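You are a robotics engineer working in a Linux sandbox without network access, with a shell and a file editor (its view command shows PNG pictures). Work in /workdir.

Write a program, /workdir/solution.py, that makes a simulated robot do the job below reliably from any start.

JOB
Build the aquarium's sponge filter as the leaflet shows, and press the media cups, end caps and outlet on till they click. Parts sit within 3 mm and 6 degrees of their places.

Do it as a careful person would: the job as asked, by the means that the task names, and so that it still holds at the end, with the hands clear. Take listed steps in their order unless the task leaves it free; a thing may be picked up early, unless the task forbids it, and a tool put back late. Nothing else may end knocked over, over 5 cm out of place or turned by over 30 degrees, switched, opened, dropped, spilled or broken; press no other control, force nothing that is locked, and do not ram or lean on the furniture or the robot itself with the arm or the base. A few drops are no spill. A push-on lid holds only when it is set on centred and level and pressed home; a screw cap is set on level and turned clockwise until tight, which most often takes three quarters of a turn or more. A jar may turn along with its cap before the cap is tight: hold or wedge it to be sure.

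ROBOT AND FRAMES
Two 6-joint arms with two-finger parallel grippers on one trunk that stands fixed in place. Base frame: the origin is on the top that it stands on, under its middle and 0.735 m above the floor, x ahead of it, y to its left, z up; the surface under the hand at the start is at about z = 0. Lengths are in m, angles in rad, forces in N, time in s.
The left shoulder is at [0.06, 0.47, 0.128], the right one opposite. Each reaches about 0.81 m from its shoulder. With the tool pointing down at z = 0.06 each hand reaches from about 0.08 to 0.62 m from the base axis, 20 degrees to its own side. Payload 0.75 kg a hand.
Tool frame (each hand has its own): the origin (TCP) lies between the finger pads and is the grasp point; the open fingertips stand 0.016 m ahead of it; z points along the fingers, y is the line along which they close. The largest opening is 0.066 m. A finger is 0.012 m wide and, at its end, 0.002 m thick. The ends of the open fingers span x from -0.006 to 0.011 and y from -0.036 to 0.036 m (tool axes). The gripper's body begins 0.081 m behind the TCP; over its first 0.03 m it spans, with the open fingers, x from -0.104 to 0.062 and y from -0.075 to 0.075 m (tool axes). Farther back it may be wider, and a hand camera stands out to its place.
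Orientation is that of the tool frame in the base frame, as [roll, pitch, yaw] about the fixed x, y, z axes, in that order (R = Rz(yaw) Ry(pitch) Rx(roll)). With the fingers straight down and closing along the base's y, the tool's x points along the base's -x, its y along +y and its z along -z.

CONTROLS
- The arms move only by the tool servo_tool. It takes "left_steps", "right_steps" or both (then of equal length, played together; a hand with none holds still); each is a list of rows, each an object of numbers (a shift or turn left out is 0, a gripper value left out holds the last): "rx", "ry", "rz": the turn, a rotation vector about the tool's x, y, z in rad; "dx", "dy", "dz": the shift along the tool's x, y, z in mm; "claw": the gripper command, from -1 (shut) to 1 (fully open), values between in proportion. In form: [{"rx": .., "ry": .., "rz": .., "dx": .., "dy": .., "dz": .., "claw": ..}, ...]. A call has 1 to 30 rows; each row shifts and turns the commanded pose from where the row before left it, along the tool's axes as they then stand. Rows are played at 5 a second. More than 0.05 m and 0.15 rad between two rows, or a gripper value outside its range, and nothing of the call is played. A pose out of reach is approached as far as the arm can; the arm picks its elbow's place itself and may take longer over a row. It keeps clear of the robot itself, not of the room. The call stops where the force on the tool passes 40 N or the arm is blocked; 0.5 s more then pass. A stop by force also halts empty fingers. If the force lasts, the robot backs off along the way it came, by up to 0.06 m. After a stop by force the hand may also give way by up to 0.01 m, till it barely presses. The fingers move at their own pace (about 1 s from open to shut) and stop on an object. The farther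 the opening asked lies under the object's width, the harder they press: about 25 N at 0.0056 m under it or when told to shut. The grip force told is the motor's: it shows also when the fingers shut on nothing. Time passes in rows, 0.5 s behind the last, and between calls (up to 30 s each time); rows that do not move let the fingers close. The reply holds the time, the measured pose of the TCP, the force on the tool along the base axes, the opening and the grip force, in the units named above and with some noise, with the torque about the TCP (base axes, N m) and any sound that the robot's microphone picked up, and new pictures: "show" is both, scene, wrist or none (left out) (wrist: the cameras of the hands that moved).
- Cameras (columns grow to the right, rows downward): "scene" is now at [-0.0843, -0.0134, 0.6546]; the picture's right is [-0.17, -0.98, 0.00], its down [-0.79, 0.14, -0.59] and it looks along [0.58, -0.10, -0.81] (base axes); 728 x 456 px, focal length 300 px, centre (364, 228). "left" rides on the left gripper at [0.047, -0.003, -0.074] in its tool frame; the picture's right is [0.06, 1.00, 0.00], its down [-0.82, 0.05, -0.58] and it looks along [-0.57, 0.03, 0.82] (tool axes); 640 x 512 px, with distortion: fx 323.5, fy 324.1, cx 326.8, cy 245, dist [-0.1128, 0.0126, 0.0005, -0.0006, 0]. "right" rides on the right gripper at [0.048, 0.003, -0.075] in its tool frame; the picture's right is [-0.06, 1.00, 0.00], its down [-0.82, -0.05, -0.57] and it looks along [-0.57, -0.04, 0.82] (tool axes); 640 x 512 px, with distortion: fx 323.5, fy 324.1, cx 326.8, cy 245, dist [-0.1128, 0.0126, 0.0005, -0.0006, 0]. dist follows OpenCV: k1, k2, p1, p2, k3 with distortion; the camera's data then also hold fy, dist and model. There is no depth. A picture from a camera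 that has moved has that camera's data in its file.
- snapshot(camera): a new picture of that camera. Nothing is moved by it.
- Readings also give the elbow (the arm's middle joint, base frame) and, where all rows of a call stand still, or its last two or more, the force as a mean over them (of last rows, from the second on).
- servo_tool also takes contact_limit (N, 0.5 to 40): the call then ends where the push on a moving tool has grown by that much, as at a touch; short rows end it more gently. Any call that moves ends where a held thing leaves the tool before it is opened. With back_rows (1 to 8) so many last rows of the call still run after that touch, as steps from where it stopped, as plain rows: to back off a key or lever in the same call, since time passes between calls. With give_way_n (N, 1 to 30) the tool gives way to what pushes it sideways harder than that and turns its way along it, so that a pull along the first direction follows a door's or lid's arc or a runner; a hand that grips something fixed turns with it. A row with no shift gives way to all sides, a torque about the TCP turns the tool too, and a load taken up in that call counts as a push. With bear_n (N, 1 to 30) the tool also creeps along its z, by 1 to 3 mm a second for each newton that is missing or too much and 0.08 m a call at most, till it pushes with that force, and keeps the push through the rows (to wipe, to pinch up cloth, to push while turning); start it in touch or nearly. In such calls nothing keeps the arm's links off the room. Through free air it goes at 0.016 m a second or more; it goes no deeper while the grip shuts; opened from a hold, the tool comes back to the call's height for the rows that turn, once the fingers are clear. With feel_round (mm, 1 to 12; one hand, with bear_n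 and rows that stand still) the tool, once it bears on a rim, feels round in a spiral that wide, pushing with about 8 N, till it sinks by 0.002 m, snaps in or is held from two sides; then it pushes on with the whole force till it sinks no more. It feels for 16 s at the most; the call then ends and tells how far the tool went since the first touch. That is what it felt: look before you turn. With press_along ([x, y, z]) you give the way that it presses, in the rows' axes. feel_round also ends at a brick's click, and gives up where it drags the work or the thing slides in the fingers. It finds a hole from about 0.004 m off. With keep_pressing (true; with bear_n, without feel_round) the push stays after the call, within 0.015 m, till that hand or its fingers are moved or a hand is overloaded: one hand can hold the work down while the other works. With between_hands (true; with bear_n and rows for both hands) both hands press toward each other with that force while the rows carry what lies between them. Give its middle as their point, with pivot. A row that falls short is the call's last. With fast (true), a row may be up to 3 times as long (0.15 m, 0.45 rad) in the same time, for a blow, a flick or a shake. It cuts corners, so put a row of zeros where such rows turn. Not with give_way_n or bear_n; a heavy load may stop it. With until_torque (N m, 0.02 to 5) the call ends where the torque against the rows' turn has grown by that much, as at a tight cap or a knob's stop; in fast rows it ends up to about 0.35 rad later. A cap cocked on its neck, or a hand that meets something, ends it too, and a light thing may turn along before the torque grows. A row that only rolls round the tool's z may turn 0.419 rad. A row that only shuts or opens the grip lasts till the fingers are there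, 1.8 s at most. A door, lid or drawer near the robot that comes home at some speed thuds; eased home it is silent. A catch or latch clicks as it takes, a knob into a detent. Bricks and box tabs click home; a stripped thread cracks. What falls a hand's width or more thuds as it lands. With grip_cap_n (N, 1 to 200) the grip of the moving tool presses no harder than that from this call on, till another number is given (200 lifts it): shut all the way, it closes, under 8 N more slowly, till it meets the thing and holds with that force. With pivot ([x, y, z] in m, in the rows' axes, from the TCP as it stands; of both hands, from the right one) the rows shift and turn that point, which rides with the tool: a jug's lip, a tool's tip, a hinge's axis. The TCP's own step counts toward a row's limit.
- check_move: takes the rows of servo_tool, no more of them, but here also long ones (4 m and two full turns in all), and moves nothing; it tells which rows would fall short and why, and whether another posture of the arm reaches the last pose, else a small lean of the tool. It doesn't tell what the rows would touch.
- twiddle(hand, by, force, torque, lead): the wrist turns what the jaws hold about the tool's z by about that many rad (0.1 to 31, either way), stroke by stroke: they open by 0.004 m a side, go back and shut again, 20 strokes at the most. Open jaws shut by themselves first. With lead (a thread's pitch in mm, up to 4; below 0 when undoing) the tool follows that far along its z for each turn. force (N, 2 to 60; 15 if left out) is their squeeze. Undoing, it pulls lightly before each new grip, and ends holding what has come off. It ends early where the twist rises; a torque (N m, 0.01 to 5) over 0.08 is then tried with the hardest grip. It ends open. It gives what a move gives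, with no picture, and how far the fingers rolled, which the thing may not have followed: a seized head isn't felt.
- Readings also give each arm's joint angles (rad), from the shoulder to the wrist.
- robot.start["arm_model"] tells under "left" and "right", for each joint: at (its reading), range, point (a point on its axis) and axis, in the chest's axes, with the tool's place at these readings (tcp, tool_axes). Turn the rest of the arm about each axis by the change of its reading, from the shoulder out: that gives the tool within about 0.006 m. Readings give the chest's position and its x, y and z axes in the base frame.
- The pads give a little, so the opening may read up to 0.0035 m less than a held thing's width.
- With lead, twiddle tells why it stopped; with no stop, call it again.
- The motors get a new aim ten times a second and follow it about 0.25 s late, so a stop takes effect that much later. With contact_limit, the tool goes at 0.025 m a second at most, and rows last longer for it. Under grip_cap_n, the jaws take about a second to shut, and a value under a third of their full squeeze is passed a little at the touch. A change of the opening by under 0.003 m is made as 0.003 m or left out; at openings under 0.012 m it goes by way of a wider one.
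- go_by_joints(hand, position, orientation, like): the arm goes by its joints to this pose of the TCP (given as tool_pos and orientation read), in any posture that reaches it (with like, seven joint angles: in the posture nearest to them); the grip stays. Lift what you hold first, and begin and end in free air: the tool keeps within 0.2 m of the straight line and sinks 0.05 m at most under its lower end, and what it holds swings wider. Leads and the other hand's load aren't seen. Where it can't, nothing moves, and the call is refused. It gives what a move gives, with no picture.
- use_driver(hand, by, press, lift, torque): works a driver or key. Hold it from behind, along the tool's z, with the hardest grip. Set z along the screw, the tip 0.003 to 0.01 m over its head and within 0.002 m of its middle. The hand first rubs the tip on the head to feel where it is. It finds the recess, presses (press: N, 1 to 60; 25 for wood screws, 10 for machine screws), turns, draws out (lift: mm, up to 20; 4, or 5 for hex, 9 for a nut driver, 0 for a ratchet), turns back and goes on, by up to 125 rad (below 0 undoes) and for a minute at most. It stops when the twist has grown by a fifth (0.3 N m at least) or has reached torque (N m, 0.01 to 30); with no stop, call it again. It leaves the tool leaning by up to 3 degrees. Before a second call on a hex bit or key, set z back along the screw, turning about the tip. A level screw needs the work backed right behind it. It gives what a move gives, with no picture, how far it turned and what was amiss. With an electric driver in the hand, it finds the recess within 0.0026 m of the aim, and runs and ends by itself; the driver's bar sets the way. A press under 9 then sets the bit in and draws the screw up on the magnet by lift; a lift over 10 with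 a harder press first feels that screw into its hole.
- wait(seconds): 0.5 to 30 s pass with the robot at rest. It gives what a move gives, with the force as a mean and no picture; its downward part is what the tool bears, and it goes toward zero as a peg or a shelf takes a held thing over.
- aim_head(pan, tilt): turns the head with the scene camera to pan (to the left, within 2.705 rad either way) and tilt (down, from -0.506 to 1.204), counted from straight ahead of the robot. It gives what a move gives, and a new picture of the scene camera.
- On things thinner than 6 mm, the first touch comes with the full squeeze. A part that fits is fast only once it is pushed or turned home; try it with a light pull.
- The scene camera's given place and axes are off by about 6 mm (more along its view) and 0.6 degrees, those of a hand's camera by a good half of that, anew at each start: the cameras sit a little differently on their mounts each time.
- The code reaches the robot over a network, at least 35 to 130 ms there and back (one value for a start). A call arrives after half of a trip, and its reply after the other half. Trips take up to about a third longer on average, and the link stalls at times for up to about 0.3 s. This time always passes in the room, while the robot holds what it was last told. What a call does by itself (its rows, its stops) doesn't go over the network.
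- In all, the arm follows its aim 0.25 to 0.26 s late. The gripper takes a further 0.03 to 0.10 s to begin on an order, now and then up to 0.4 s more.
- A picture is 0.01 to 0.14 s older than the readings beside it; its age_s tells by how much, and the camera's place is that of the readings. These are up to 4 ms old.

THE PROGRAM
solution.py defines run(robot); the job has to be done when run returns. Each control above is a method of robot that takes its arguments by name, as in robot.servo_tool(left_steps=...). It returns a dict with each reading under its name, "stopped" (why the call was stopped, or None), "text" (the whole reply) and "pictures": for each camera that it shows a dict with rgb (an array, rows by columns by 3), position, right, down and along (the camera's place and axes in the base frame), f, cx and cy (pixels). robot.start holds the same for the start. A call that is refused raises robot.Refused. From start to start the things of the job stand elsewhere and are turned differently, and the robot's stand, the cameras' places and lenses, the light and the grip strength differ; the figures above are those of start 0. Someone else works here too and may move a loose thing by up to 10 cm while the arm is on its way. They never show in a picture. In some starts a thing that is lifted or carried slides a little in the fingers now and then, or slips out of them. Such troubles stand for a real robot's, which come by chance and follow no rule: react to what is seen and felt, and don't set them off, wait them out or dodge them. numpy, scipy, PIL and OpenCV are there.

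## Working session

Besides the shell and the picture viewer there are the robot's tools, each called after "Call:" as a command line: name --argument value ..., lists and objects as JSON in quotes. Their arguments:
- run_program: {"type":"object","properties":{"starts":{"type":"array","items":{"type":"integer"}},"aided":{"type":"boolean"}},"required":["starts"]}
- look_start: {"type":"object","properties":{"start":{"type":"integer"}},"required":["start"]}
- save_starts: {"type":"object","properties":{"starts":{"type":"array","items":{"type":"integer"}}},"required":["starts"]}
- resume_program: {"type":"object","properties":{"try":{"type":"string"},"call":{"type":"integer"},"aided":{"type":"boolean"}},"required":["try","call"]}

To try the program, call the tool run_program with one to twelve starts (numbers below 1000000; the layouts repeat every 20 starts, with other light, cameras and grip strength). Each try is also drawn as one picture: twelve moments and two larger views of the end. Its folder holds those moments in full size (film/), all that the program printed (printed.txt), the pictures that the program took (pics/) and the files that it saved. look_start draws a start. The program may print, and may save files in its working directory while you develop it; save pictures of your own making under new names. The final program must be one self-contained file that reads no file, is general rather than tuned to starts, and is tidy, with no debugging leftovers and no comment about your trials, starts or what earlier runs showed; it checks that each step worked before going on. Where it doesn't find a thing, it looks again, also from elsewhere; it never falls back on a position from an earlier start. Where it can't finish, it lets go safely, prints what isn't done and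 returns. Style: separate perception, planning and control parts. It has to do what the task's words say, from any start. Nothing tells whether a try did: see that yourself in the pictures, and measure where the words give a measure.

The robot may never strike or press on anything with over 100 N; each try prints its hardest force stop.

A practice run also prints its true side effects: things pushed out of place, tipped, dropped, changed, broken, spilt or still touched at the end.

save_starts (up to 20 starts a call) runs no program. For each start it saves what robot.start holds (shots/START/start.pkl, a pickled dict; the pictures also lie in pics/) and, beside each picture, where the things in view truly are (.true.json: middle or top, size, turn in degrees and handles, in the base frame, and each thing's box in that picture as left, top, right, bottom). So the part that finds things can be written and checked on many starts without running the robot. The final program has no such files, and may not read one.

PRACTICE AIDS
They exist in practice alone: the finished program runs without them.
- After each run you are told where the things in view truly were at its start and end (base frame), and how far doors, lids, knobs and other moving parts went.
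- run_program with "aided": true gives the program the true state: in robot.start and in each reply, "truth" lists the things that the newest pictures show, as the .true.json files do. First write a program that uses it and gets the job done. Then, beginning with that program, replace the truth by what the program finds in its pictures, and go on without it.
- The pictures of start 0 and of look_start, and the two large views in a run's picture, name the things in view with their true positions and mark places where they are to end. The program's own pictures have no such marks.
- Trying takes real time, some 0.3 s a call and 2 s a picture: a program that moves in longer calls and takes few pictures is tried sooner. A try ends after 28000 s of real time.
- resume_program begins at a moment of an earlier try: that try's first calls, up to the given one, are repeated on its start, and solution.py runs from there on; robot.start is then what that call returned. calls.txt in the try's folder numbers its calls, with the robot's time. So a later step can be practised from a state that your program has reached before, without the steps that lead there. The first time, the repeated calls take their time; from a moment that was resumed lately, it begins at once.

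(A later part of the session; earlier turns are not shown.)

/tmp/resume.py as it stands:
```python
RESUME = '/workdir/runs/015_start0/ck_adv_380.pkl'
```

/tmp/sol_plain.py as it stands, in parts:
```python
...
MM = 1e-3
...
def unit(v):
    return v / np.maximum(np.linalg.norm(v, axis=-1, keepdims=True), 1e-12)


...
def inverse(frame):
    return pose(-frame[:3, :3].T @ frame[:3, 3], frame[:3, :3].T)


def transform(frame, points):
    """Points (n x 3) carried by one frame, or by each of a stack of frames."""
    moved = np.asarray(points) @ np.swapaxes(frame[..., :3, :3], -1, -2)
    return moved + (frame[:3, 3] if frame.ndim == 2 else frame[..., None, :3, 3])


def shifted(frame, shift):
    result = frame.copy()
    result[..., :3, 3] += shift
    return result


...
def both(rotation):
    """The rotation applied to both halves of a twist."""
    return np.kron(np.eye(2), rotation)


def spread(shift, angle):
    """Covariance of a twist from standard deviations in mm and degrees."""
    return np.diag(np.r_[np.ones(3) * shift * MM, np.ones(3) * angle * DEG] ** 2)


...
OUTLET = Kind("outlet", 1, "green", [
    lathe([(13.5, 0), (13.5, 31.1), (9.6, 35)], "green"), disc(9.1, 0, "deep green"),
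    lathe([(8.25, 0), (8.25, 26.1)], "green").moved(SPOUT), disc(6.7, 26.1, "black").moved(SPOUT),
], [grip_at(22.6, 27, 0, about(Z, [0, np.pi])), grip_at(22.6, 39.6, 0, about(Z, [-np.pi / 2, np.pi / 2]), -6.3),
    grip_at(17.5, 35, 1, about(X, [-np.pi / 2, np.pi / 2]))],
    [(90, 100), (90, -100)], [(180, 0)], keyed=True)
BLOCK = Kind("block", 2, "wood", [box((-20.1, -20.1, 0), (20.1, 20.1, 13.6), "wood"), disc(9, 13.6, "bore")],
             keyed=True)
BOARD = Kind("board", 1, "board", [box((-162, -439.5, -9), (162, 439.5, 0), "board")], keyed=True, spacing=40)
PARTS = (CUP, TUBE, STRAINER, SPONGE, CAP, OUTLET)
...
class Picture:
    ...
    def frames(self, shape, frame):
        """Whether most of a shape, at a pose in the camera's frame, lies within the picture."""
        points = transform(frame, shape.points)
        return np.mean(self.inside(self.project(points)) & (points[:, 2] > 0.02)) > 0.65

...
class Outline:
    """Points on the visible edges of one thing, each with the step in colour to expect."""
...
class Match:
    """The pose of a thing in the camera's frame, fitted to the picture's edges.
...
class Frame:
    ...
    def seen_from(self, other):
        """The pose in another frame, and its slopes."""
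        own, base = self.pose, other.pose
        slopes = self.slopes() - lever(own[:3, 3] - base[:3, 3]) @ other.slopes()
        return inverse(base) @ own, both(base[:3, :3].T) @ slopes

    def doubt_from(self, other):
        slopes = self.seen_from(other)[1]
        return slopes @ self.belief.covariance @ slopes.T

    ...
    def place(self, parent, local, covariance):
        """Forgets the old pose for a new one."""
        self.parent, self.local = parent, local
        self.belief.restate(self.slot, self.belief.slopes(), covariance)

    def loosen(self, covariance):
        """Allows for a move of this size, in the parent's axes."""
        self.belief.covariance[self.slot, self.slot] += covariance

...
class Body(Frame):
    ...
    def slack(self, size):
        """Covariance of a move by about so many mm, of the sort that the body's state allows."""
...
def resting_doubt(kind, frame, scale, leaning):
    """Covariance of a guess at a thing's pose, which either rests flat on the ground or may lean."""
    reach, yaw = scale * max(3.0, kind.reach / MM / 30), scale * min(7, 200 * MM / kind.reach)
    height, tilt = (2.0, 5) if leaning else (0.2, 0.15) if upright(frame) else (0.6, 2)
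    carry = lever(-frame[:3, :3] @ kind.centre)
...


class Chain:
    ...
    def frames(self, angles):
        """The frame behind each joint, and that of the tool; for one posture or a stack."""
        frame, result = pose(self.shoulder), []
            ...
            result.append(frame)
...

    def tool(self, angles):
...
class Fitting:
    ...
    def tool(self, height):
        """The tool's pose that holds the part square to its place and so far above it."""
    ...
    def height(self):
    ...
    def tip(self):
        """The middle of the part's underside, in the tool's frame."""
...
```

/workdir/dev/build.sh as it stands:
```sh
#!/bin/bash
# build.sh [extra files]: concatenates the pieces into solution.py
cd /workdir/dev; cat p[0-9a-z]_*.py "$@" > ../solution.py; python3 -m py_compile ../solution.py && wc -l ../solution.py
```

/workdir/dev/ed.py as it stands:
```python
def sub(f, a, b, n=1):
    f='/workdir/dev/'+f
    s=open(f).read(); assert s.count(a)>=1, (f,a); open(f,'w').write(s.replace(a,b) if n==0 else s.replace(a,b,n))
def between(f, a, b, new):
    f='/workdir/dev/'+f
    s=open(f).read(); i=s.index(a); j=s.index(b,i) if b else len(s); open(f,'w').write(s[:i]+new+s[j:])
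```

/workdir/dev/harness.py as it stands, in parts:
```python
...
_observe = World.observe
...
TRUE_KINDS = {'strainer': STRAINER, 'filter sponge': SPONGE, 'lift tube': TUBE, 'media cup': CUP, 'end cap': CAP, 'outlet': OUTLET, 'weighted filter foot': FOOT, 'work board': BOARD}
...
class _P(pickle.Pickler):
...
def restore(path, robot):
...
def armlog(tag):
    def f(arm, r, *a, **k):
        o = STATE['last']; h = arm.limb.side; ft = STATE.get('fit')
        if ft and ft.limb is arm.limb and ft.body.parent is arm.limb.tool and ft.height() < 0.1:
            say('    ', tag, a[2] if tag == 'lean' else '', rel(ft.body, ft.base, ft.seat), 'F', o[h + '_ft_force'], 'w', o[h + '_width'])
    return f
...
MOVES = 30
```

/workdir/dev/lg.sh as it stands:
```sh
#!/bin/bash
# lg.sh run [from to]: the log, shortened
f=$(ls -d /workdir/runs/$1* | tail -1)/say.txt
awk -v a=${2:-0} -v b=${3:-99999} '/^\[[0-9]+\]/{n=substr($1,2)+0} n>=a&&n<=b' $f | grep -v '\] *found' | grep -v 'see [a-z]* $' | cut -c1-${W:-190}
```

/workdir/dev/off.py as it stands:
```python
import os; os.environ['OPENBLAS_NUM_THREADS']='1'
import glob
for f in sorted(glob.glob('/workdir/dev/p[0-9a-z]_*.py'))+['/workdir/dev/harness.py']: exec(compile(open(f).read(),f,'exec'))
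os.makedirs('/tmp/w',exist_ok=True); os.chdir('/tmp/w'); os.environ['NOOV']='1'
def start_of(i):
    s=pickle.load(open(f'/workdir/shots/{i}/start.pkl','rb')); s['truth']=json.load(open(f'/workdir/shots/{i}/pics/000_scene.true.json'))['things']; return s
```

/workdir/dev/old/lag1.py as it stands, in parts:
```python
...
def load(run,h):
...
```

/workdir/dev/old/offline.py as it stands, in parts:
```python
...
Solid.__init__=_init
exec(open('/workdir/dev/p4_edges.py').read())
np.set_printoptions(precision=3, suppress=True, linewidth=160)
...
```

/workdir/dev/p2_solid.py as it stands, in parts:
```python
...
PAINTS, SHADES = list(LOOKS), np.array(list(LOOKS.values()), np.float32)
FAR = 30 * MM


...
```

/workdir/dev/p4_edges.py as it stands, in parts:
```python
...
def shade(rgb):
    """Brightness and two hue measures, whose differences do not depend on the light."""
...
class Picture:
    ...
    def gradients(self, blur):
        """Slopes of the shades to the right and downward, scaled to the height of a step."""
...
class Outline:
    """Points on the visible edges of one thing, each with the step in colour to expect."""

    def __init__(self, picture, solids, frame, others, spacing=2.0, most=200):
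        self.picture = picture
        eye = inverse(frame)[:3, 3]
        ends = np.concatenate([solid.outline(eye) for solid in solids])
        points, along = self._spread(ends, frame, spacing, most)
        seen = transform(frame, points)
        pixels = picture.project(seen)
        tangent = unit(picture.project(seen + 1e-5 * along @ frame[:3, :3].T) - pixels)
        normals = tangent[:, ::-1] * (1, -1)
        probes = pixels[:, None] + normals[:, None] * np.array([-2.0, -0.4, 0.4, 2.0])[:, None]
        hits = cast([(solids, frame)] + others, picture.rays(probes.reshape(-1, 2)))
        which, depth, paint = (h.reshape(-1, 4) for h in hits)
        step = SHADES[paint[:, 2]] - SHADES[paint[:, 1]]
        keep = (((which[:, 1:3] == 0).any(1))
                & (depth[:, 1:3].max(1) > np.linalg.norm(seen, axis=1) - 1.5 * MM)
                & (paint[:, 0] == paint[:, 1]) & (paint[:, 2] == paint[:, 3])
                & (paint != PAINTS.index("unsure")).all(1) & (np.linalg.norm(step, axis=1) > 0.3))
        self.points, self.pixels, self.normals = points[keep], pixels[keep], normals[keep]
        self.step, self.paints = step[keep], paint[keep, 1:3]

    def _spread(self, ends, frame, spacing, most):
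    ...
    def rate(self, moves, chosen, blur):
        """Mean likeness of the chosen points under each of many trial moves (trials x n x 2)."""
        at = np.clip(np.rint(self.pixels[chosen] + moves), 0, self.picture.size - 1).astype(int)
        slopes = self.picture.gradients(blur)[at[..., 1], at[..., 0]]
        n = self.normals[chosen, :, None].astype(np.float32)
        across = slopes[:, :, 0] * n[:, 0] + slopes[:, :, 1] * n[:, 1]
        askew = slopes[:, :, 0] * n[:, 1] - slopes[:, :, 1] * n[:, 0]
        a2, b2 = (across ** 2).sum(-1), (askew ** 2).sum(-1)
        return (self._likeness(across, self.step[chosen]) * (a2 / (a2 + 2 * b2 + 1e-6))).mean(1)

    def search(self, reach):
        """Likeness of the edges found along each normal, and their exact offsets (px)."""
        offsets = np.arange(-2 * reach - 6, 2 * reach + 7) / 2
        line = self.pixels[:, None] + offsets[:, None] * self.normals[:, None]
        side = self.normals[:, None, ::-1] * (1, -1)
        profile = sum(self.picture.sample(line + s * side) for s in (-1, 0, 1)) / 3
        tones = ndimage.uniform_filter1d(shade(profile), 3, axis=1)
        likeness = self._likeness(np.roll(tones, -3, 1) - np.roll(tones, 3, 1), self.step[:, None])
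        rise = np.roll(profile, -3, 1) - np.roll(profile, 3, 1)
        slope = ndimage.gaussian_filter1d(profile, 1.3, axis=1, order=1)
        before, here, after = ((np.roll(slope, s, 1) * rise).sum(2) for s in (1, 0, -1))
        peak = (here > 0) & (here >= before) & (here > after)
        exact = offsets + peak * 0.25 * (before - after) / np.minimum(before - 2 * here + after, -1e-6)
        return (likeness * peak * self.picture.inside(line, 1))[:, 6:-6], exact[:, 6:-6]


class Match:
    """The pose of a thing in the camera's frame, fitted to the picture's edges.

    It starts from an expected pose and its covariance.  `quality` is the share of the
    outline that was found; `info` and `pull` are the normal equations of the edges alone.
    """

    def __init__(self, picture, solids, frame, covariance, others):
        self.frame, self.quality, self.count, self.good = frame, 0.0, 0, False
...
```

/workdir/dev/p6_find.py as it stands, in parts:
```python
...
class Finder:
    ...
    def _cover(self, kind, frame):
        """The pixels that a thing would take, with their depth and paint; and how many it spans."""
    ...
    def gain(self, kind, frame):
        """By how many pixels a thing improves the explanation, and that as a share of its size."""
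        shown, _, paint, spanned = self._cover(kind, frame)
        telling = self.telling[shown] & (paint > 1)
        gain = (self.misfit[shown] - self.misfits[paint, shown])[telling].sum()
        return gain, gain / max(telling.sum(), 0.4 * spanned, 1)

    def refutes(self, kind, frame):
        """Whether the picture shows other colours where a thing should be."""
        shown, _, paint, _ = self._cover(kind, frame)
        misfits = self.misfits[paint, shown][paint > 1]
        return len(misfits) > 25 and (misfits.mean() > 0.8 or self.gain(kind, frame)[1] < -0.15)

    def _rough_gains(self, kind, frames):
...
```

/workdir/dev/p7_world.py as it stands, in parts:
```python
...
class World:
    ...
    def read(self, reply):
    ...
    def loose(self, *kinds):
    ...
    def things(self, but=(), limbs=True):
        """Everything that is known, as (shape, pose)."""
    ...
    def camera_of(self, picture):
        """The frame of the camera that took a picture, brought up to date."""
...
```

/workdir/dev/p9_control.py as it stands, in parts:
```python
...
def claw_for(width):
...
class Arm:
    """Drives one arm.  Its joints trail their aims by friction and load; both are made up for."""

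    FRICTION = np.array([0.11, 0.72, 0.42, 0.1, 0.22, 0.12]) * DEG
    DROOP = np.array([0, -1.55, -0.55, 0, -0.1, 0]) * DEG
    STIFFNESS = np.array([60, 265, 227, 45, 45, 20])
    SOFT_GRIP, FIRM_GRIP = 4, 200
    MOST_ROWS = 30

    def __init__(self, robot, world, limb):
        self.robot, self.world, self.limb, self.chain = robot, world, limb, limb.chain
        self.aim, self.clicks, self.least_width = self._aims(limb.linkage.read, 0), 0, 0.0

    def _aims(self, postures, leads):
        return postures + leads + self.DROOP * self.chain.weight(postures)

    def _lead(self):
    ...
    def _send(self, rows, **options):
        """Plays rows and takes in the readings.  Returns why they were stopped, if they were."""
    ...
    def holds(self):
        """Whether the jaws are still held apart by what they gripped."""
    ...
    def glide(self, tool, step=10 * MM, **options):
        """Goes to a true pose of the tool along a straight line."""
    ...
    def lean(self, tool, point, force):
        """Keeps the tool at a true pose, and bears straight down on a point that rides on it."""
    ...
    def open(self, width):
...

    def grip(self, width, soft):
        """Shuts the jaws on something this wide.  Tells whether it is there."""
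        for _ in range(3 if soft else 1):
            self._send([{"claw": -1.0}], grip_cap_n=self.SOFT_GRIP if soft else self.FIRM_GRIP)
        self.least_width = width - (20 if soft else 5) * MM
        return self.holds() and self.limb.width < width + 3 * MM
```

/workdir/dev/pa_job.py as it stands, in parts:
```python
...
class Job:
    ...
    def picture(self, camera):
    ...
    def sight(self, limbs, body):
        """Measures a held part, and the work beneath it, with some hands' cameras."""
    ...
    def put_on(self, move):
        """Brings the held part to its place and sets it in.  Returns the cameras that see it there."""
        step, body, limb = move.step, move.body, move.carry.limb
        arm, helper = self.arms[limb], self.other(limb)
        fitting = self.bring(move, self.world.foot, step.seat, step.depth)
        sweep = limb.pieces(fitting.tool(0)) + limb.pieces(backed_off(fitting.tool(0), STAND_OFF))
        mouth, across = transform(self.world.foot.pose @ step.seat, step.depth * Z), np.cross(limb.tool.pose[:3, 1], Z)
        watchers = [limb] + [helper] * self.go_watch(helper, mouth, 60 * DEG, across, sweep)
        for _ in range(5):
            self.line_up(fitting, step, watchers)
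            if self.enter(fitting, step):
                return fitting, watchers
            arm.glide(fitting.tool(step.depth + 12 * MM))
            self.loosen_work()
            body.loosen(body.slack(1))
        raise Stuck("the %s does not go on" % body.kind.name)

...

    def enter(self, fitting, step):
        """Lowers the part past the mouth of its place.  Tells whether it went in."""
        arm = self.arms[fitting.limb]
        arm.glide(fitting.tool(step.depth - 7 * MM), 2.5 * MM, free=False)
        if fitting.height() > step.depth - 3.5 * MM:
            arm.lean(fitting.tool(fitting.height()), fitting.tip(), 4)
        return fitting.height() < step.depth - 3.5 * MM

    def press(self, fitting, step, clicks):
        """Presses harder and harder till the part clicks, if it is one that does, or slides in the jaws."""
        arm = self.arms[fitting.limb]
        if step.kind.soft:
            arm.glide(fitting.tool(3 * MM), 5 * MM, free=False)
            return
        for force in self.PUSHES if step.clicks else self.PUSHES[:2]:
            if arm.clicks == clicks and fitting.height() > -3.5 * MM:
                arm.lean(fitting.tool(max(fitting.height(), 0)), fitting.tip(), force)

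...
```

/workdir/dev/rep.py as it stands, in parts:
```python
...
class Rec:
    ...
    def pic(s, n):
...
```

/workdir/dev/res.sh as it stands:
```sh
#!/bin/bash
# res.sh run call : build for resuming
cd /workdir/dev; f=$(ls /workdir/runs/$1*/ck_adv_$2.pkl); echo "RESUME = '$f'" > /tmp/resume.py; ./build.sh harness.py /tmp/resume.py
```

View /tmp/a.png

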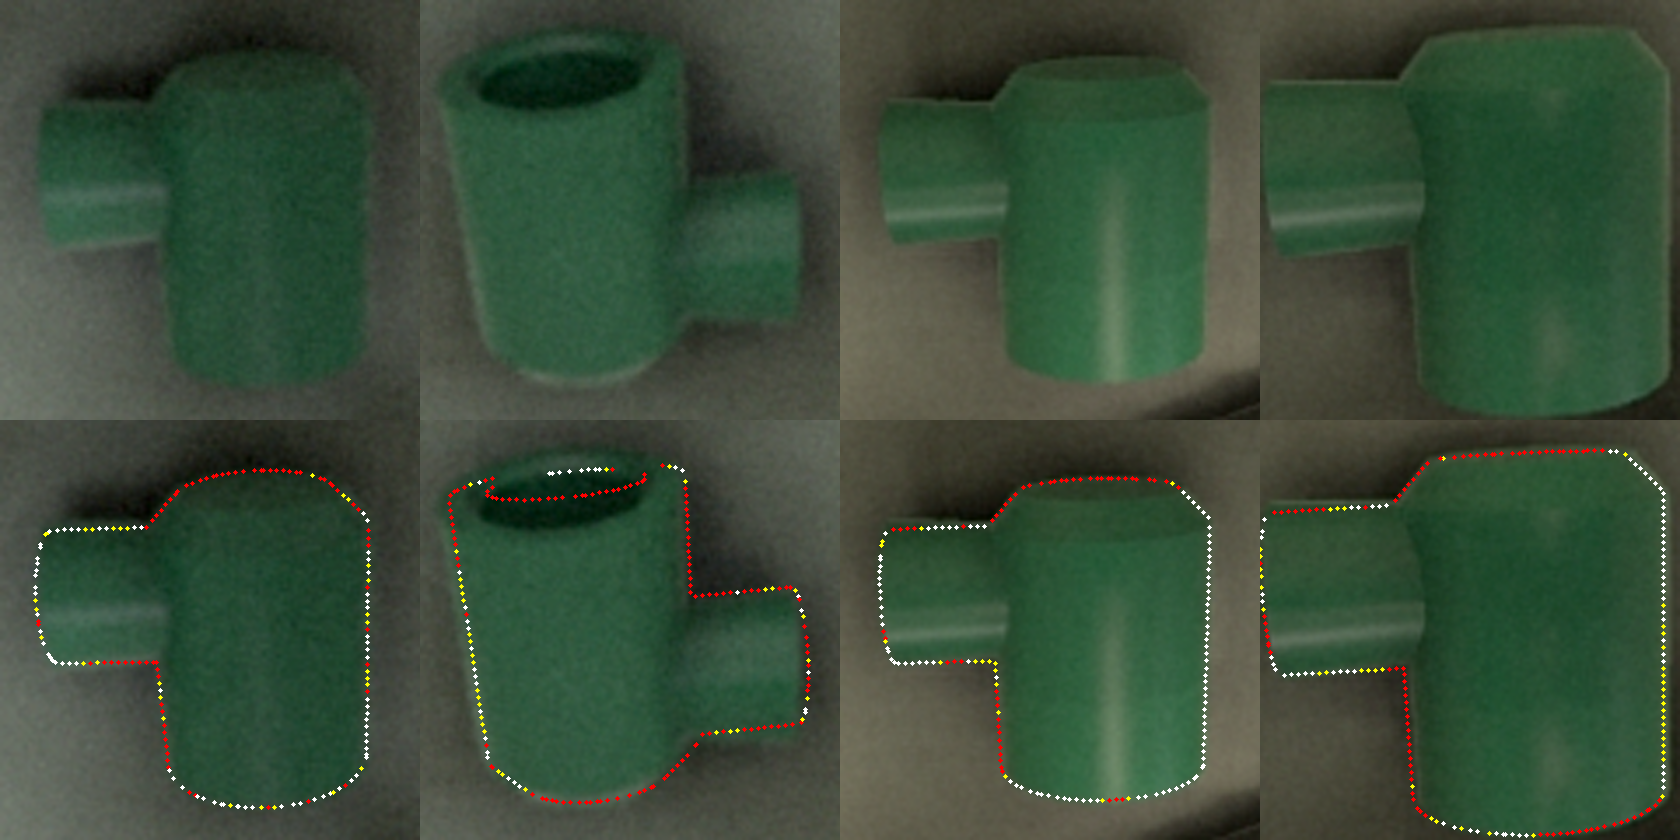

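```bash
cd /workdir/dev; cat > mkset.py <<'EOF'
# test set of matches from the pictures before each grip
exec(open('/workdir/dev/rep.py').read())
say=lambda *a:None
cases=[]
for run in sys.argv[2:]:
    R=Rec(run); cks=sorted(int(f.split('_')[-1][:-4]) for f in glob.glob(R.dir+'/ck_adv_*.pkl'))
    for ck in cks:
        j=restore(R.dir+'/ck_adv_%d.pkl'%ck,None); w=j.world
        for i in range(ck+1,min(ck+16,len(R.L))):
            name,k,o=R.L[i-1]
            if 'grip_cap_n' in k: break
            if name!='snapshot': w.read(o); continue
            p=R.pic(i); cam=w.camera_of(p)
            if p.camera=='scene':
                for b in w.loose(*PARTS): b.loosen(b.slack(0.4))
            before={b:(b.seen_from(cam)[0],b.doubt_from(cam)) for b in w.bodies}
            m=_observe(w,p,w.bodies); tr=o.get('truth') or []
            for b,x in m.items():
                c=transform(b.pose,b.kind.centre)
                there=b.kind is BLOCK or any(TRUE_KINDS.get(t['name']) is b.kind and np.linalg.norm(np.array(t['centre'])[:2]-c[:2])<0.016 for t in tr)
                if x.count>=20 and there and b.kind is not BOARD and p.frames(b.kind,b.seen_from(cam)[0]):
                    view=inverse(cam.pose); near=[(s,view@f) for s,f in w.things([b])]
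                    cases.append((run,i,b.kind,*before[b],b.seen_from(cam)[0],view,near))
with open(sys.argv[1],'wb') as f:_P(f).dump(cases)
print(len(cases))
EOF
(python3 mkset.py /tmp/setA.pkl 019_start4{0,1,2,3,4,5} & python3 mkset.py /tmp/setB.pkl 019_start4{6,7,8,9} 019_start5{0,1}; wait) 2>&1 | tail -5
```

```text
1662
1638
```

```bash
cd /workdir/dev; cat > evset.py <<'EOF'
exec(open('/workdir/dev/rep.py').read())
from collections import defaultdict
if len(sys.argv)>1: exec(open(sys.argv[1]).read())
class U(pickle.Unpickler):
    def persistent_load(s,k): return eval(k)
cases=sum([U(open(f,'rb')).load() for f in('/tmp/setA.pkl','/tmp/setB.pkl')],[])
rng=np.random.default_rng(0); res=defaultdict(list); last=(None,None); worst=[]
for run,i,kind,f0,doubt,f1,view,near in cases:
    if rng.random()>(1 if kind is OUTLET else 0.3): continue
    if last[0]!=run: R=Rec(run)
    if last!=(run,i): p=R.pic(i); last=(run,i)
    others=[(s.solids,f) for s,f in near]
    m=Match(p,kind.solids,f0,doubt+spread(0.3,0.2),others)
    a=rng.uniform(0,7); fake=shifted(f1,view[:3,:3]@np.array([np.cos(a),np.sin(a),0])*(0.02+0.4*kind.reach))
    ax=both(view[:3,:3]); x=Match(p,kind.solids,fake,ax@resting_doubt(kind,inverse(view)@fake,1,False)@ax.T,others)
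    res[kind.name,p.camera=='scene'].append((m.quality,x.quality if x.count>=20 else 0))
    worst.append((round(m.quality,2),run[4:],i,kind.name))
for k in sorted(res):
    r=np.array(res[k]); print('%-10s %s n%4d true min %.2f p2 %.2f p10 %.2f p50 %.2f | false p50 %.2f p95 %.2f max %.2f'%(k[0],'scene' if k[1] else 'hand ',len(r),*np.percentile(r[:,0],[0,2,10,50]),*np.percentile(r[:,1],[50,95,100])))
print(sorted(worst)[:12])
EOF
cat > /tmp/v1.py <<'EOF'
def _likeness(self, found, step):
    weights = np.ones_like(step); weights[..., 0] = 1 / (1 + 3 * np.linalg.norm(step[..., 1:], axis=-1))
    found, step = found * weights, step * weights
    size = np.linalg.norm(step, axis=-1)
    along = (found * step).sum(-1) / size
    agree = along / (np.linalg.norm(found, axis=-1) + 0.03)
    return np.tanh(np.clip(along, 0, None) / (0.45 * size)) * np.clip(2 * agree - 0.7, 0, 1)
Outline._likeness=_likeness
EOF
(time python3 evset.py > /tmp/e0.txt 2>&1 & python3 evset.py /tmp/v1.py > /tmp/e1.txt 2>&1; wait) 2>&1 | grep real; cat /tmp/e0.txt; echo; cat /tmp/e1.txt
```

```text
real	1m26.716s
block      hand  n  92 true min 0.62 p2 0.67 p10 0.72 p50 0.85 | false p50 0.13 p95 0.25 max 0.45
block      scene n 109 true min 0.87 p2 0.90 p10 0.92 p50 0.96 | false p50 0.18 p95 0.28 max 0.33
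end cap    hand  n  64 true min 0.53 p2 0.68 p10 0.83 p50 0.97 | false p50 0.08 p95 0.43 max 0.60
end cap    scene n  70 true min 0.65 p2 0.76 p10 0.84 p50 1.00 | false p50 0.06 p95 1.00 max 1.00
foot       hand  n  30 true min 0.50 p2 0.53 p10 0.66 p50 0.92 | false p50 0.04 p95 0.39 max 0.53
foot       scene n  48 true min 0.86 p2 0.87 p10 0.90 p50 0.98 | false p50 0.14 p95 0.49 max 0.51
lift tube  hand  n  36 true min 0.69 p2 0.69 p10 0.80 p50 0.88 | false p50 0.02 p95 0.33 max 0.38
lift tube  scene n  50 true min 0.80 p2 0.83 p10 0.87 p50 0.93 | false p50 0.13 p95 0.46 max 0.53
media cup  hand  n  43 true min 0.45 p2 0.52 p10 0.71 p50 0.90 | false p50 0.12 p95 0.38 max 0.86
media cup  scene n  63 true min 0.83 p2 0.91 p10 0.97 p50 1.00 | false p50 0.22 p95 0.73 max 0.83
outlet     hand  n 184 true min 0.17 p2 0.39 p10 0.63 p50 0.77 | false p50 0.12 p95 0.34 max 0.99
outlet     scene n 156 true min 0.73 p2 0.84 p10 0.92 p50 0.97 | false p50 0.15 p95 0.35 max 0.61
sponge     hand  n  62 true min 0.71 p2 0.72 p10 0.75 p50 0.91 | false p50 0.07 p95 0.45 max 0.59
sponge     scene n 102 true min 0.79 p2 0.79 p10 0.93 p50 1.00 | false p50 0.12 p95 0.38 max 0.43
strainer   hand  n  52 true min 0.54 p2 0.55 p10 0.64 p50 0.89 | false p50 0.01 p95 0.35 max 0.78
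strainer   scene n  67 true min 0.91 p2 0.91 p10 0.93 p50 0.98 | false p50 0.02 p95 0.51 max 0.55
[(np.float64(0.17), 'start42', 22, 'outlet'), (np.float64(0.2), 'start42', 19, 'outlet'), (np.float64(0.25), 'start42', 16, 'outlet'), (np.float64(0.36), 'start40', 40, 'outlet'), (np.float64(0.41), 'start40', 38, 'outlet'), (np.float64(0.42), 'start40', 30, 'outlet'), (np.float64(0.45), 'start41', 339, 'media cup'), (np.float64(0.49), 'start40', 36, 'outlet'), (np.float64(0.5), 'start41', 339, 'foot'), (np.float64(0.53), 'start40', 404, 'end cap'), (np.float64(0.54), 'start40', 19, 'outlet'), (np.float64(0.54), 'start43', 143, 'strainer')]

block      hand  n  92 true min 0.76 p2 0.80 p10 0.88 p50 0.97 | false p50 0.15 p95 0.29 max 0.42
block      scene n 109 true min 0.91 p2 0.92 p10 0.94 p50 0.98 | false p50 0.20 p95 0.30 max 0.36
end cap    hand  n  64 true min 0.33 p2 0.55 p10 0.65 p50 0.96 | false p50 0.07 p95 0.45 max 0.58
end cap    scene n  70 true min 0.47 p2 0.50 p10 0.55 p50 1.00 | false p50 0.07 p95 1.00 max 1.00
foot       hand  n  30 true min 0.44 p2 0.52 p10 0.72 p50 0.92 | false p50 0.04 p95 0.39 max 0.55
foot       scene n  48 true min 0.87 p2 0.87 p10 0.91 p50 0.98 | false p50 0.13 p95 0.47 max 0.50
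lift tube  hand  n  36 true min 0.71 p2 0.74 p10 0.82 p50 0.88 | false p50 0.02 p95 0.33 max 0.38
lift tube  scene n  50 true min 0.88 p2 0.90 p10 0.92 p50 0.95 | false p50 0.09 p95 0.47 max 0.65
media cup  hand  n  43 true min 0.42 p2 0.48 p10 0.71 p50 0.89 | false p50 0.11 p95 0.34 max 0.50
media cup  scene n  63 true min 0.84 p2 0.91 p10 0.97 p50 0.99 | false p50 0.21 p95 0.71 max 0.78
outlet     hand  n 184 true min 0.18 p2 0.47 p10 0.69 p50 0.82 | false p50 0.11 p95 0.32 max 0.96
outlet     scene n 156 true min 0.71 p2 0.79 p10 0.87 p50 0.94 | false p50 0.15 p95 0.34 max 0.74
sponge     hand  n  62 true min 0.74 p2 0.76 p10 0.78 p50 0.91 | false p50 0.06 p95 0.44 max 0.91
sponge     scene n 102 true min 0.93 p2 0.95 p10 0.96 p50 1.00 | false p50 0.13 p95 0.39 max 0.43
strainer   hand  n  52 true min 0.74 p2 0.75 p10 0.81 p50 0.94 | false p50 0.01 p95 0.44 max 0.77
strainer   scene n  67 true min 0.92 p2 0.92 p10 0.95 p50 0.98 | false p50 0.06 p95 0.52 max 0.55
[(np.float64(0.18), 'start42', 16, 'outlet'), (np.float64(0.18), 'start42', 19, 'outlet'), (np.float64(0.21), 'start42', 22, 'outlet'), (np.float64(0.33), 'start40', 404, 'end cap'), (np.float64(0.41), 'start40', 40, 'outlet'), (np.float64(0.42), 'start41', 339, 'media cup'), (np.float64(0.44), 'start41', 339, 'foot'), (np.float64(0.47), 'start41', 366, 'end cap'), (np.float64(0.49), 'start49', 56, 'media cup'), (np.float64(0.49), 'start51', 323, 'end cap'), (np.float64(0.51), 'start40', 38, 'outlet'), (np.float64(0.51), 'start45', 343, 'end cap')]
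```

```bash
cd /workdir/dev; python3 - <<'EOF'
from ed import *
sub('p4_edges.py','''        self.step, self.paints = step[keep], paint[keep, 1:3]
''','''        on_ground = np.isin(paint[keep, 1:3], GROUND).any(1)
        self.weights = np.ones((keep.sum(), 3), np.float32)
        self.weights[:, 0] /= 1 + 3 * on_ground * np.linalg.norm(step[keep, 1:], axis=1)
        self.step = step[keep] * self.weights
''')
sub('p4_edges.py','''    """Points on the visible edges of one thing, each with the step in colour to expect."""
''','''    """Points on the visible edges of one thing, each with the step in colour to expect.

    Shadows fall on the ground, so against it a step in hue counts for more than one in brightness.
    """
''')
sub('p4_edges.py','''        slopes = self.picture.gradients(blur)[at[..., 1], at[..., 0]]
''','''        slopes = self.picture.gradients(blur)[at[..., 1], at[..., 0]] * self.weights[chosen, None]
''')
sub('p4_edges.py','''        tones = ndimage.uniform_filter1d(shade(profile), 3, axis=1)
''','''        tones = ndimage.uniform_filter1d(shade(profile), 3, axis=1) * self.weights[:, None]
''')
sub('p2_solid.py','''FAR = 30 * MM
''','''GROUND = [PAINTS.index("board"), PAINTS.index("wood")]
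FAR = 30 * MM
''')
s=open('p4_edges.py').read()
import re,textwrap
body=s[s.index('    def search(self, reach):'):s.index('class Match:')]
v=textwrap.dedent(body).replace('''    slope = ndimage''','''    colour = unit(profile + 10)
    rise -= (1 - self.weights[:, None, :1] ** 2) * colour * (rise * colour).sum(2, keepdims=True)
    slope = ndimage''')
open('/tmp/v2.py','w').write(v+'\nOutline.search=search\n')
EOF
sed -i 's/worst.append((round(m.quality,2)/worst.append((round(float(m.quality),2)/' evset.py
(python3 evset.py > /tmp/e0.txt 2>&1 & python3 evset.py /tmp/v2.py > /tmp/e1.txt 2>&1; wait); grep -v scene /tmp/e0.txt; echo; cat /tmp/e1.txt
```

```text
block      hand  n  92 true min 0.78 p2 0.79 p10 0.89 p50 0.97 | false p50 0.15 p95 0.29 max 0.46
end cap    hand  n  64 true min 0.53 p2 0.66 p10 0.83 p50 0.97 | false p50 0.06 p95 0.42 max 0.53
foot       hand  n  30 true min 0.40 p2 0.42 p10 0.64 p50 0.90 | false p50 0.04 p95 0.39 max 0.46
lift tube  hand  n  36 true min 0.71 p2 0.71 p10 0.80 p50 0.88 | false p50 0.02 p95 0.33 max 0.37
media cup  hand  n  43 true min 0.53 p2 0.55 p10 0.72 p50 0.89 | false p50 0.10 p95 0.33 max 0.84
outlet     hand  n 184 true min 0.18 p2 0.46 p10 0.74 p50 0.83 | false p50 0.11 p95 0.31 max 0.64
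sponge     hand  n  62 true min 0.71 p2 0.73 p10 0.75 p50 0.92 | false p50 0.07 p95 0.47 max 0.93
strainer   hand  n  52 true min 0.60 p2 0.67 p10 0.78 p50 0.92 | false p50 0.01 p95 0.41 max 0.77
[(0.18, 'start42', 22, 'outlet'), (0.19, 'start42', 19, 'outlet'), (0.24, 'start42', 16, 'outlet'), (0.4, 'start51', 155, 'foot'), (0.44, 'start41', 339, 'foot'), (0.46, 'start40', 38, 'outlet'), (0.46, 'start40', 40, 'outlet'), (0.5, 'start40', 36, 'outlet'), (0.53, 'start40', 404, 'end cap'), (0.53, 'start49', 56, 'media cup'), (0.55, 'start41', 339, 'media cup'), (0.58, 'start46', 150, 'foot')]

block      hand  n  92 true min 0.68 p2 0.80 p10 0.92 p50 0.98 | false p50 0.15 p95 0.30 max 0.45
block      scene n 109 true min 0.89 p2 0.92 p10 0.94 p50 0.97 | false p50 0.21 p95 0.31 max 0.44
end cap    hand  n  64 true min 0.53 p2 0.66 p10 0.83 p50 0.97 | false p50 0.06 p95 0.43 max 0.53
end cap    scene n  70 true min 0.65 p2 0.76 p10 0.84 p50 1.00 | false p50 0.05 p95 1.00 max 1.00
foot       hand  n  30 true min 0.40 p2 0.42 p10 0.64 p50 0.90 | false p50 0.04 p95 0.39 max 0.46
foot       scene n  48 true min 0.86 p2 0.87 p10 0.90 p50 0.98 | false p50 0.13 p95 0.48 max 0.50
lift tube  hand  n  36 true min 0.68 p2 0.72 p10 0.80 p50 0.88 | false p50 0.02 p95 0.33 max 0.37
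lift tube  scene n  50 true min 0.79 p2 0.84 p10 0.86 p50 0.94 | false p50 0.13 p95 0.46 max 0.54
media cup  hand  n  43 true min 0.51 p2 0.57 p10 0.72 p50 0.89 | false p50 0.10 p95 0.33 max 0.84
media cup  scene n  63 true min 0.83 p2 0.91 p10 0.97 p50 1.00 | false p50 0.20 p95 0.73 max 0.81
outlet     hand  n 184 true min 0.15 p2 0.47 p10 0.73 p50 0.84 | false p50 0.11 p95 0.30 max 0.70
outlet     scene n 156 true min 0.67 p2 0.83 p10 0.90 p50 0.96 | false p50 0.15 p95 0.33 max 0.92
sponge     hand  n  62 true min 0.71 p2 0.71 p10 0.75 p50 0.93 | false p50 0.06 p95 0.47 max 0.91
sponge     scene n 102 true min 0.79 p2 0.79 p10 0.93 p50 0.98 | false p50 0.11 p95 0.37 max 0.43
strainer   hand  n  52 true min 0.64 p2 0.65 p10 0.79 p50 0.94 | false p50 0.01 p95 0.38 max 0.79
strainer   scene n  67 true min 0.85 p2 0.87 p10 0.91 p50 0.97 | false p50 0.03 p95 0.50 max 0.58
[(0.15, 'start42', 19, 'outlet'), (0.17, 'start42', 22, 'outlet'), (0.22, 'start42', 16, 'outlet'), (0.4, 'start51', 155, 'foot'), (0.44, 'start40', 40, 'outlet'), (0.44, 'start41', 339, 'foot'), (0.49, 'start40', 38, 'outlet'), (0.51, 'start49', 56, 'media cup'), (0.53, 'start40', 404, 'end cap'), (0.56, 'start40', 36, 'outlet'), (0.57, 'start40', 28, 'outlet'), (0.58, 'start41', 339, 'media cup')]
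```

```bash
cd /workdir/dev; python3 - <<'EOF'
from ed import *
# soft grip by position, hold test by force
between('p9_control.py','    def grip(self, width, soft):',None,'''    def grip(self, width, soft):
        """Shuts the jaws on something this wide, a soft thing only slightly.  Tells whether it is there."""
        if soft:
            self._send([{"claw": claw_for(width - self.SQUASH)}, {}, {}], grip_cap_n=self.SOFT_GRIP)
        else:
            self._send([{"claw": -1.0}], grip_cap_n=self.FIRM_GRIP)
        self.least_width = width - (20 if soft else 5) * MM
        return self.holds() and self.limb.width < width + 3 * MM
''')
sub('p9_control.py','''    SOFT_GRIP, FIRM_GRIP = 4, 200
''','''    SOFT_GRIP, FIRM_GRIP = 4, 200
    SQUASH = 5 * MM
''')
sub('pa_job.py','''            if self.enter(fitting, step):''','''            if self.enter(fitting, step, watchers):''')
between('pa_job.py','    def enter(self','    def press(','''    def enter(self, fitting, step, watchers):
        """Lowers the part past the mouth of its place.  Tells whether it went in."""
        arm, body = self.arms[fitting.limb], fitting.body
        arm.glide(fitting.tool(step.depth - 7 * MM), 2.5 * MM, free=False)
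        if fitting.height() > step.depth - 3.5 * MM:
            arm.lean(fitting.tool(fitting.height()), fitting.tip(), 4)
        if step.kind.soft:  # Held lightly, it may have slid in the jaws instead.
            body.loosen(body.slack(3))
            self.sight(watchers, body)
        return fitting.height() < step.depth - 3.5 * MM

''')
sub('p6_find.py','''        shown, _, paint, _ = self._cover(kind, frame)
        misfits = self.misfits[paint, shown][paint > 1]
        return len(misfits) > 25 and (misfits.mean() > 0.8 or self.gain(kind, frame)[1] < -0.15)
''','''        shown, _, paint, spanned = self._cover(kind, frame)
        misfits = self.misfits[paint, shown][paint > 1]
        return len(misfits) > max(25, 0.3 * spanned) and (misfits.mean() > 0.8 or self.gain(kind, frame)[1] < -0.15)
''')
sub('harness.py',"""'F', o[h + '_ft_force'], 'w', o[h + '_width'])""","""'F', o[h + '_ft_force'], 'w', o[h + '_width'], o[h + '_grip_force'])""")
EOF
ls ../runs/019_start47/ck*; ./res.sh 019_start47 215
```

```text
../runs/019_start47/ck_adv_12.pkl
../runs/019_start47/ck_adv_127.pkl
../runs/019_start47/ck_adv_181.pkl
../runs/019_start47/ck_adv_214.pkl
../runs/019_start47/ck_adv_244.pkl
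../runs/019_start47/ck_adv_308.pkl
../runs/019_start47/ck_adv_314.pkl
../runs/019_start47/ck_adv_32.pkl
../runs/019_start47/ck_adv_320.pkl
../runs/019_start47/ck_adv_326.pkl
../runs/019_start47/ck_adv_332.pkl
../runs/019_start47/ck_adv_338.pkl
../runs/019_start47/ck_adv_344.pkl
../runs/019_start47/ck_adv_61.pkl
../runs/019_start47/ck_adv_95.pkl
2176 ../solution.pyls: cannot access '/workdir/runs/019_start47*/ck_adv_215.pkl': No such file or directory
```

```bash
cd /workdir/dev; cat > res.sh <<'EOF'
#!/bin/bash
# res.sh run call [moves] [extra file]: build for resuming
cd /workdir/dev; f=$(ls /workdir/runs/$1*/ck_adv_$2.pkl) || exit 1; echo "RESUME = '$f'; MOVES = ${3:-30}" > /tmp/resume.py; ./build.sh harness.py /tmp/resume.py $4
EOF
./res.sh 019_start47 214 2
```

```text
2176 ../solution.py
```

Call:
resume_program --try "019_start47" --call 214 --aided true

```text
start 47: the program ran to its end; ended at 717 s after 81 calls; force stops 0; side effects: none; picture: runs/020_start47/film.png
truly, at the start (base frame, m): strainer middle [0.473, -0.139, 0.052], turned 60.0 degrees; filter sponge middle [0.368, 0.27, 0.039], turned -109.0 degrees; strainer middle [0.35, -0.167, 0.052], turned -178.0 degrees; filter sponge middle [0.389, -0.359, 0.039], turned -15.0 degrees; lift tube middle [0.469, 0.055, 0.089], turned -90.0 degrees; media cup middle [0.33, 0.168, 0.032], turned -133.0 degrees; end cap middle [0.448, 0.28, 0.018], turned -19.0 degrees; media cup middle [0.279, -0.19, 0.032], turned -90.0 degrees; end cap middle [0.478, -0.28, 0.018], turned -137.0 degrees; outlet middle [0.454, -0.085, 0.021], turned -80.0 degrees; weighted filter foot middle [0.339, -0.015, 0.026], turned -90.0 degrees; work board middle [0.362, -0.015, 0.012], turned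 -90.0 degrees; leaflet middle [0.665, 0.011, 0.133], turned -90.0 degrees
truly, at the end (base frame, m): strainer middle [0.341, 0.049, 0.111], turned -42.0 degrees; filter sponge middle [0.341, 0.049, 0.113], turned 27.0 degrees; strainer middle [0.339, -0.079, 0.111], turned 27.0 degrees; filter sponge middle [0.34, -0.079, 0.113], turned 34.0 degrees; lift tube middle [0.339, -0.015, 0.113], turned -66.0 degrees; media cup middle [0.341, 0.049, 0.056], turned -138.0 degrees; end cap middle [0.448, 0.28, 0.018], turned -19.0 degrees; media cup middle [0.339, -0.079, 0.056], turned -104.0 degrees; end cap middle [0.478, -0.28, 0.018], turned -137.0 degrees; outlet middle [0.253, -0.334, 0.021], turned 60.0 degrees; weighted filter foot middle [0.34, -0.015, 0.026], turned -91.0 degrees; work board middle [0.362, -0.015, 0.012], turned -90.0 degrees
not done: the end cap is not home on its place
not done: the end cap is not home on its place
not done: the outlet is not home on its place
```

```bash
cd /workdir/dev; W=130 ./lg.sh 020_start47 | grep -v ' see '; grep 'see.*spon' ../runs/020_start47/say.txt | grep -o '^\[[0-9]*\]\|!\?spon:[0-9./]*' | tr '\n' ' '
```

```text
[214] ROUND open 5 t 0 cpu 1
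[220] TAKE spon left cost 0.2 slants 30 30 w 51  [372. 270.  39.] t0 sponge [368, 270, 39] t0; sponge [389, -359, 39] t0
[226]    << servo_tool stopped in row 3 (left hand): the held thing left the tool; the commanded pose is now the measured one []
[226]    grip 51 -> 0.0437 2.2
[228]   in hand [ 0.7  0.3 -1.4 -0.7 -0.2  0.6]
[234]      glide  [ 0.5 -0.4 86.  -0.6  0.5  0. ] F [1.4, -2.6, 5.4] w 0.0465 2.0
[235]      glide  [ 0.2 -0.6 85.5 -0.3  0.2  0. ] F [-2.3, 2.7, 0.3] w 0.0465 1.2
[236]      glide  [ 0.9 -0.8 84.5 -0.3  0.3  0. ] F [2.0, -0.9, 4.2] w 0.0465 1.8
[237]      glide  [-1.  -1.3 83.3 -0.   0.2  0. ] F [1.0, -2.1, 3.5] w 0.0465 1.7
[239]    sight 2 [-0.4 -1.8 83.  -0.4  0.1  0. ] sd [0.4 0.3 0.3 0.2 0.2 0.3] sponge [342, 48, 194] t1; sponge [389, -359, 39] t0;
[240]      glide  [-0.4 -1.5 78.5 -0.3  0.1  0. ] F [1.1, -1.6, 5.1] w 0.0465 1.1
[241]      glide  [ 0.1 -0.7 78.4 -0.   0.1  0. ] F [4.8, -7.1, 1.2] w 0.0465 1.3
[242]      glide  [-0.1  0.1 66.7 -0.   0.1  0. ] F [1.1, -2.9, 4.3] w 0.0465 1.8
[244]    sight 2 [ 0.  -0.9 70.  -0.1  1.   0. ] sd [0.4 0.3 0.3 0.2 0.2 0.3] sponge [342, 49, 181] t1; sponge [389, -359, 39] t0;
[245]      glide  [-0.9  0.9 81.8  0.2 -0.   0. ] F [-5.3, 8.2, -5.2] w 0.0465 1.6
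[247]    sight 2 [-0.   0.4 82.4  0.  -0.3  0. ] sd [0.5 0.4 0.4 0.2 0.2 0.3] sponge [342, 50, 193] t0; sponge [389, -359, 39] t0;
[249]    sight 2 [ 0.1  0.2 82.7  0.  -0.3  0. ] sd [0.5 0.3 0.3 0.2 0.2 0.3] sponge [342, 50, 193] t0; sponge [389, -359, 39] t0;
[250]      glide  [ 1.1 -0.3 79.1 -0.2  0.1  0. ] F [3.5, -6.0, 3.5] w 0.0464 1.0
[251]      glide  [ 0.7  0.  76.8 -0.1 -0.   0. ] F [4.7, -4.7, 4.7] w 0.0465 0.9
[252]      glide  [-0.3 -0.6 64.9  0.   0.   0. ] F [1.4, -2.9, 4.7] w 0.0465 1.6
[254]    sight 2 [ 0.2 -0.8 64.9 -0.3 -0.1  0. ] sd [0.4 0.3 0.4 0.2 0.2 0.3] sponge [342, 49, 175] t0; sponge [389, -359, 39] t0;
[255]      glide  [-0.9 -0.4  3.   0.2 -0.1  0. ] F [1.4, -0.9, 4.6] w 0.0465 0.8
[256]      lean 0 [-1.4 -0.6  2.9  0.3 -0.   0. ] F [2.1, -1.6, -1.3] w 0.0465 0.8
[260] CHECK spon click False home True [-0.4 -0.3  1.7 -0.1 -0.2  0. ] sponge [341, 49, 113] t0; sponge [389, -359, 39] t0; foot [
[260] ROUND open 4 t 627.5 cpu 17
[266]    refute right sponge True 4322 misfit 0.98 share -0.93 [ 398. -361.   39.] sponge [341, 49, 113] t0; sponge [481, -384, 39
[266]    new spon [ 490. -384.   39.] t0 0.89/0.94  sponge [341, 49, 113] t0; sponge [481, -384, 39] t0
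[268] TAKE spon right cost 0.3 slants 20 20 w 51  [ 490. -384.   39.] t0 sponge [341, 49, 113] t0; sponge [481, -384, 39] t0
[274]    << servo_tool stopped in row 3 (right hand): the held thing left the tool; the commanded pose is now the measured one []
[274]    grip 51 -> 0.0394 8.5
[276]   in hand [-2.9  0.1 -2.9 -0.6 -0.5 -1.5]
[280]    sight 2 [ 0.8  2.5 98.8 -1.4  0.2  0. ] sd [0.5 0.3 0.3 0.2 0.2 0.5] sponge [341, 49, 113] t0; sponge [340, -77, 210] t1;
[281]      glide  [-0.4  0.9 83.8 -0.5  0.2  0. ] F [3.2, 5.1, 4.2] w 0.0464 1.1
[283]    sight 2 [-0.9  1.2 83.8 -0.6  0.4  0. ] sd [0.4 0.3 0.3 0.1 0.2 0.4] sponge [341, 49, 113] t0; sponge [338, -78, 195] t1;
[284]      glide  [-0.5  0.6 78.7 -0.2 -0.   0. ] F [2.2, 3.3, 3.2] w 0.0464 1.6
[285]      glide  [ 0.1  1.1 66.3 -0.  -0.5  0. ] F [2.1, 3.2, 5.0] w 0.0464 1.1
[287]    sight 2 [-0.9  0.4 66.9  0.5  1.3  0. ] sd [0.4 0.3 0.3 0.1 0.2 0.6] sponge [341, 49, 113] t0; sponge [339, -79, 178] t2;
[288]      glide  [ 0.8  0.   5.1 -0.1 -0.4  0. ] F [0.8, 1.6, 5.5] w 0.0504 5.0
[289]      lean 0 [ 0.7  0.   5.1 -0.1 -0.4  0. ] F [-1.1, -1.3, 1.6] w 0.0504 4.9
[293] CHECK spon click False home True [ 0.1  0.2  1.7 -0.3  0.1  0. ] sponge [341, 49, 113] t0; sponge [340, -79, 113] t0; foot [
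[295] TROUBLE not done: the end cap is not home on its place
[295] TROUBLE not done: the end cap is not home on its place
[295] TROUBLE not done: the outlet is not home on its place
[228] spon:0.95/350/1.0 [232] spon:0.93/348/1.7 [233] spon:0.73/197/1.0 [238] spon:0.93/349/3.0 [239] spon:0.69/198/2.4 [243] spon:0.89/352/1.2 [244] spon:0.80/204/2.8 [246] spon:0.89/349/0.5 [247] spon:0.68/197/1.3 [248] spon:0.86/350/0.7 [249] spon:0.68/193/1.5 [253] spon:0.90/350/0.2 [254] spon:0.81/204/2.3 [266] !spon:0.00/307/0.0 [276] spon:0.81/349/1.6 [279] spon:0.79/332/0.5 spon:0.94/38/1.0 [280] spon:0.82/138/1.6 spon:0.82/141/4.0 [282] spon:0.78/335/1.2 spon:0.83/29/0.9 [283] spon:0.83/139/2.1 spon:0.86/132/2.9 [286] spon:0.79/24/4.2 spon:0.76/341/0.9 [287] spon:0.83/138/2.4 spon:0.89/134/3.4 [292] spon:0.82/39/4.2 
```

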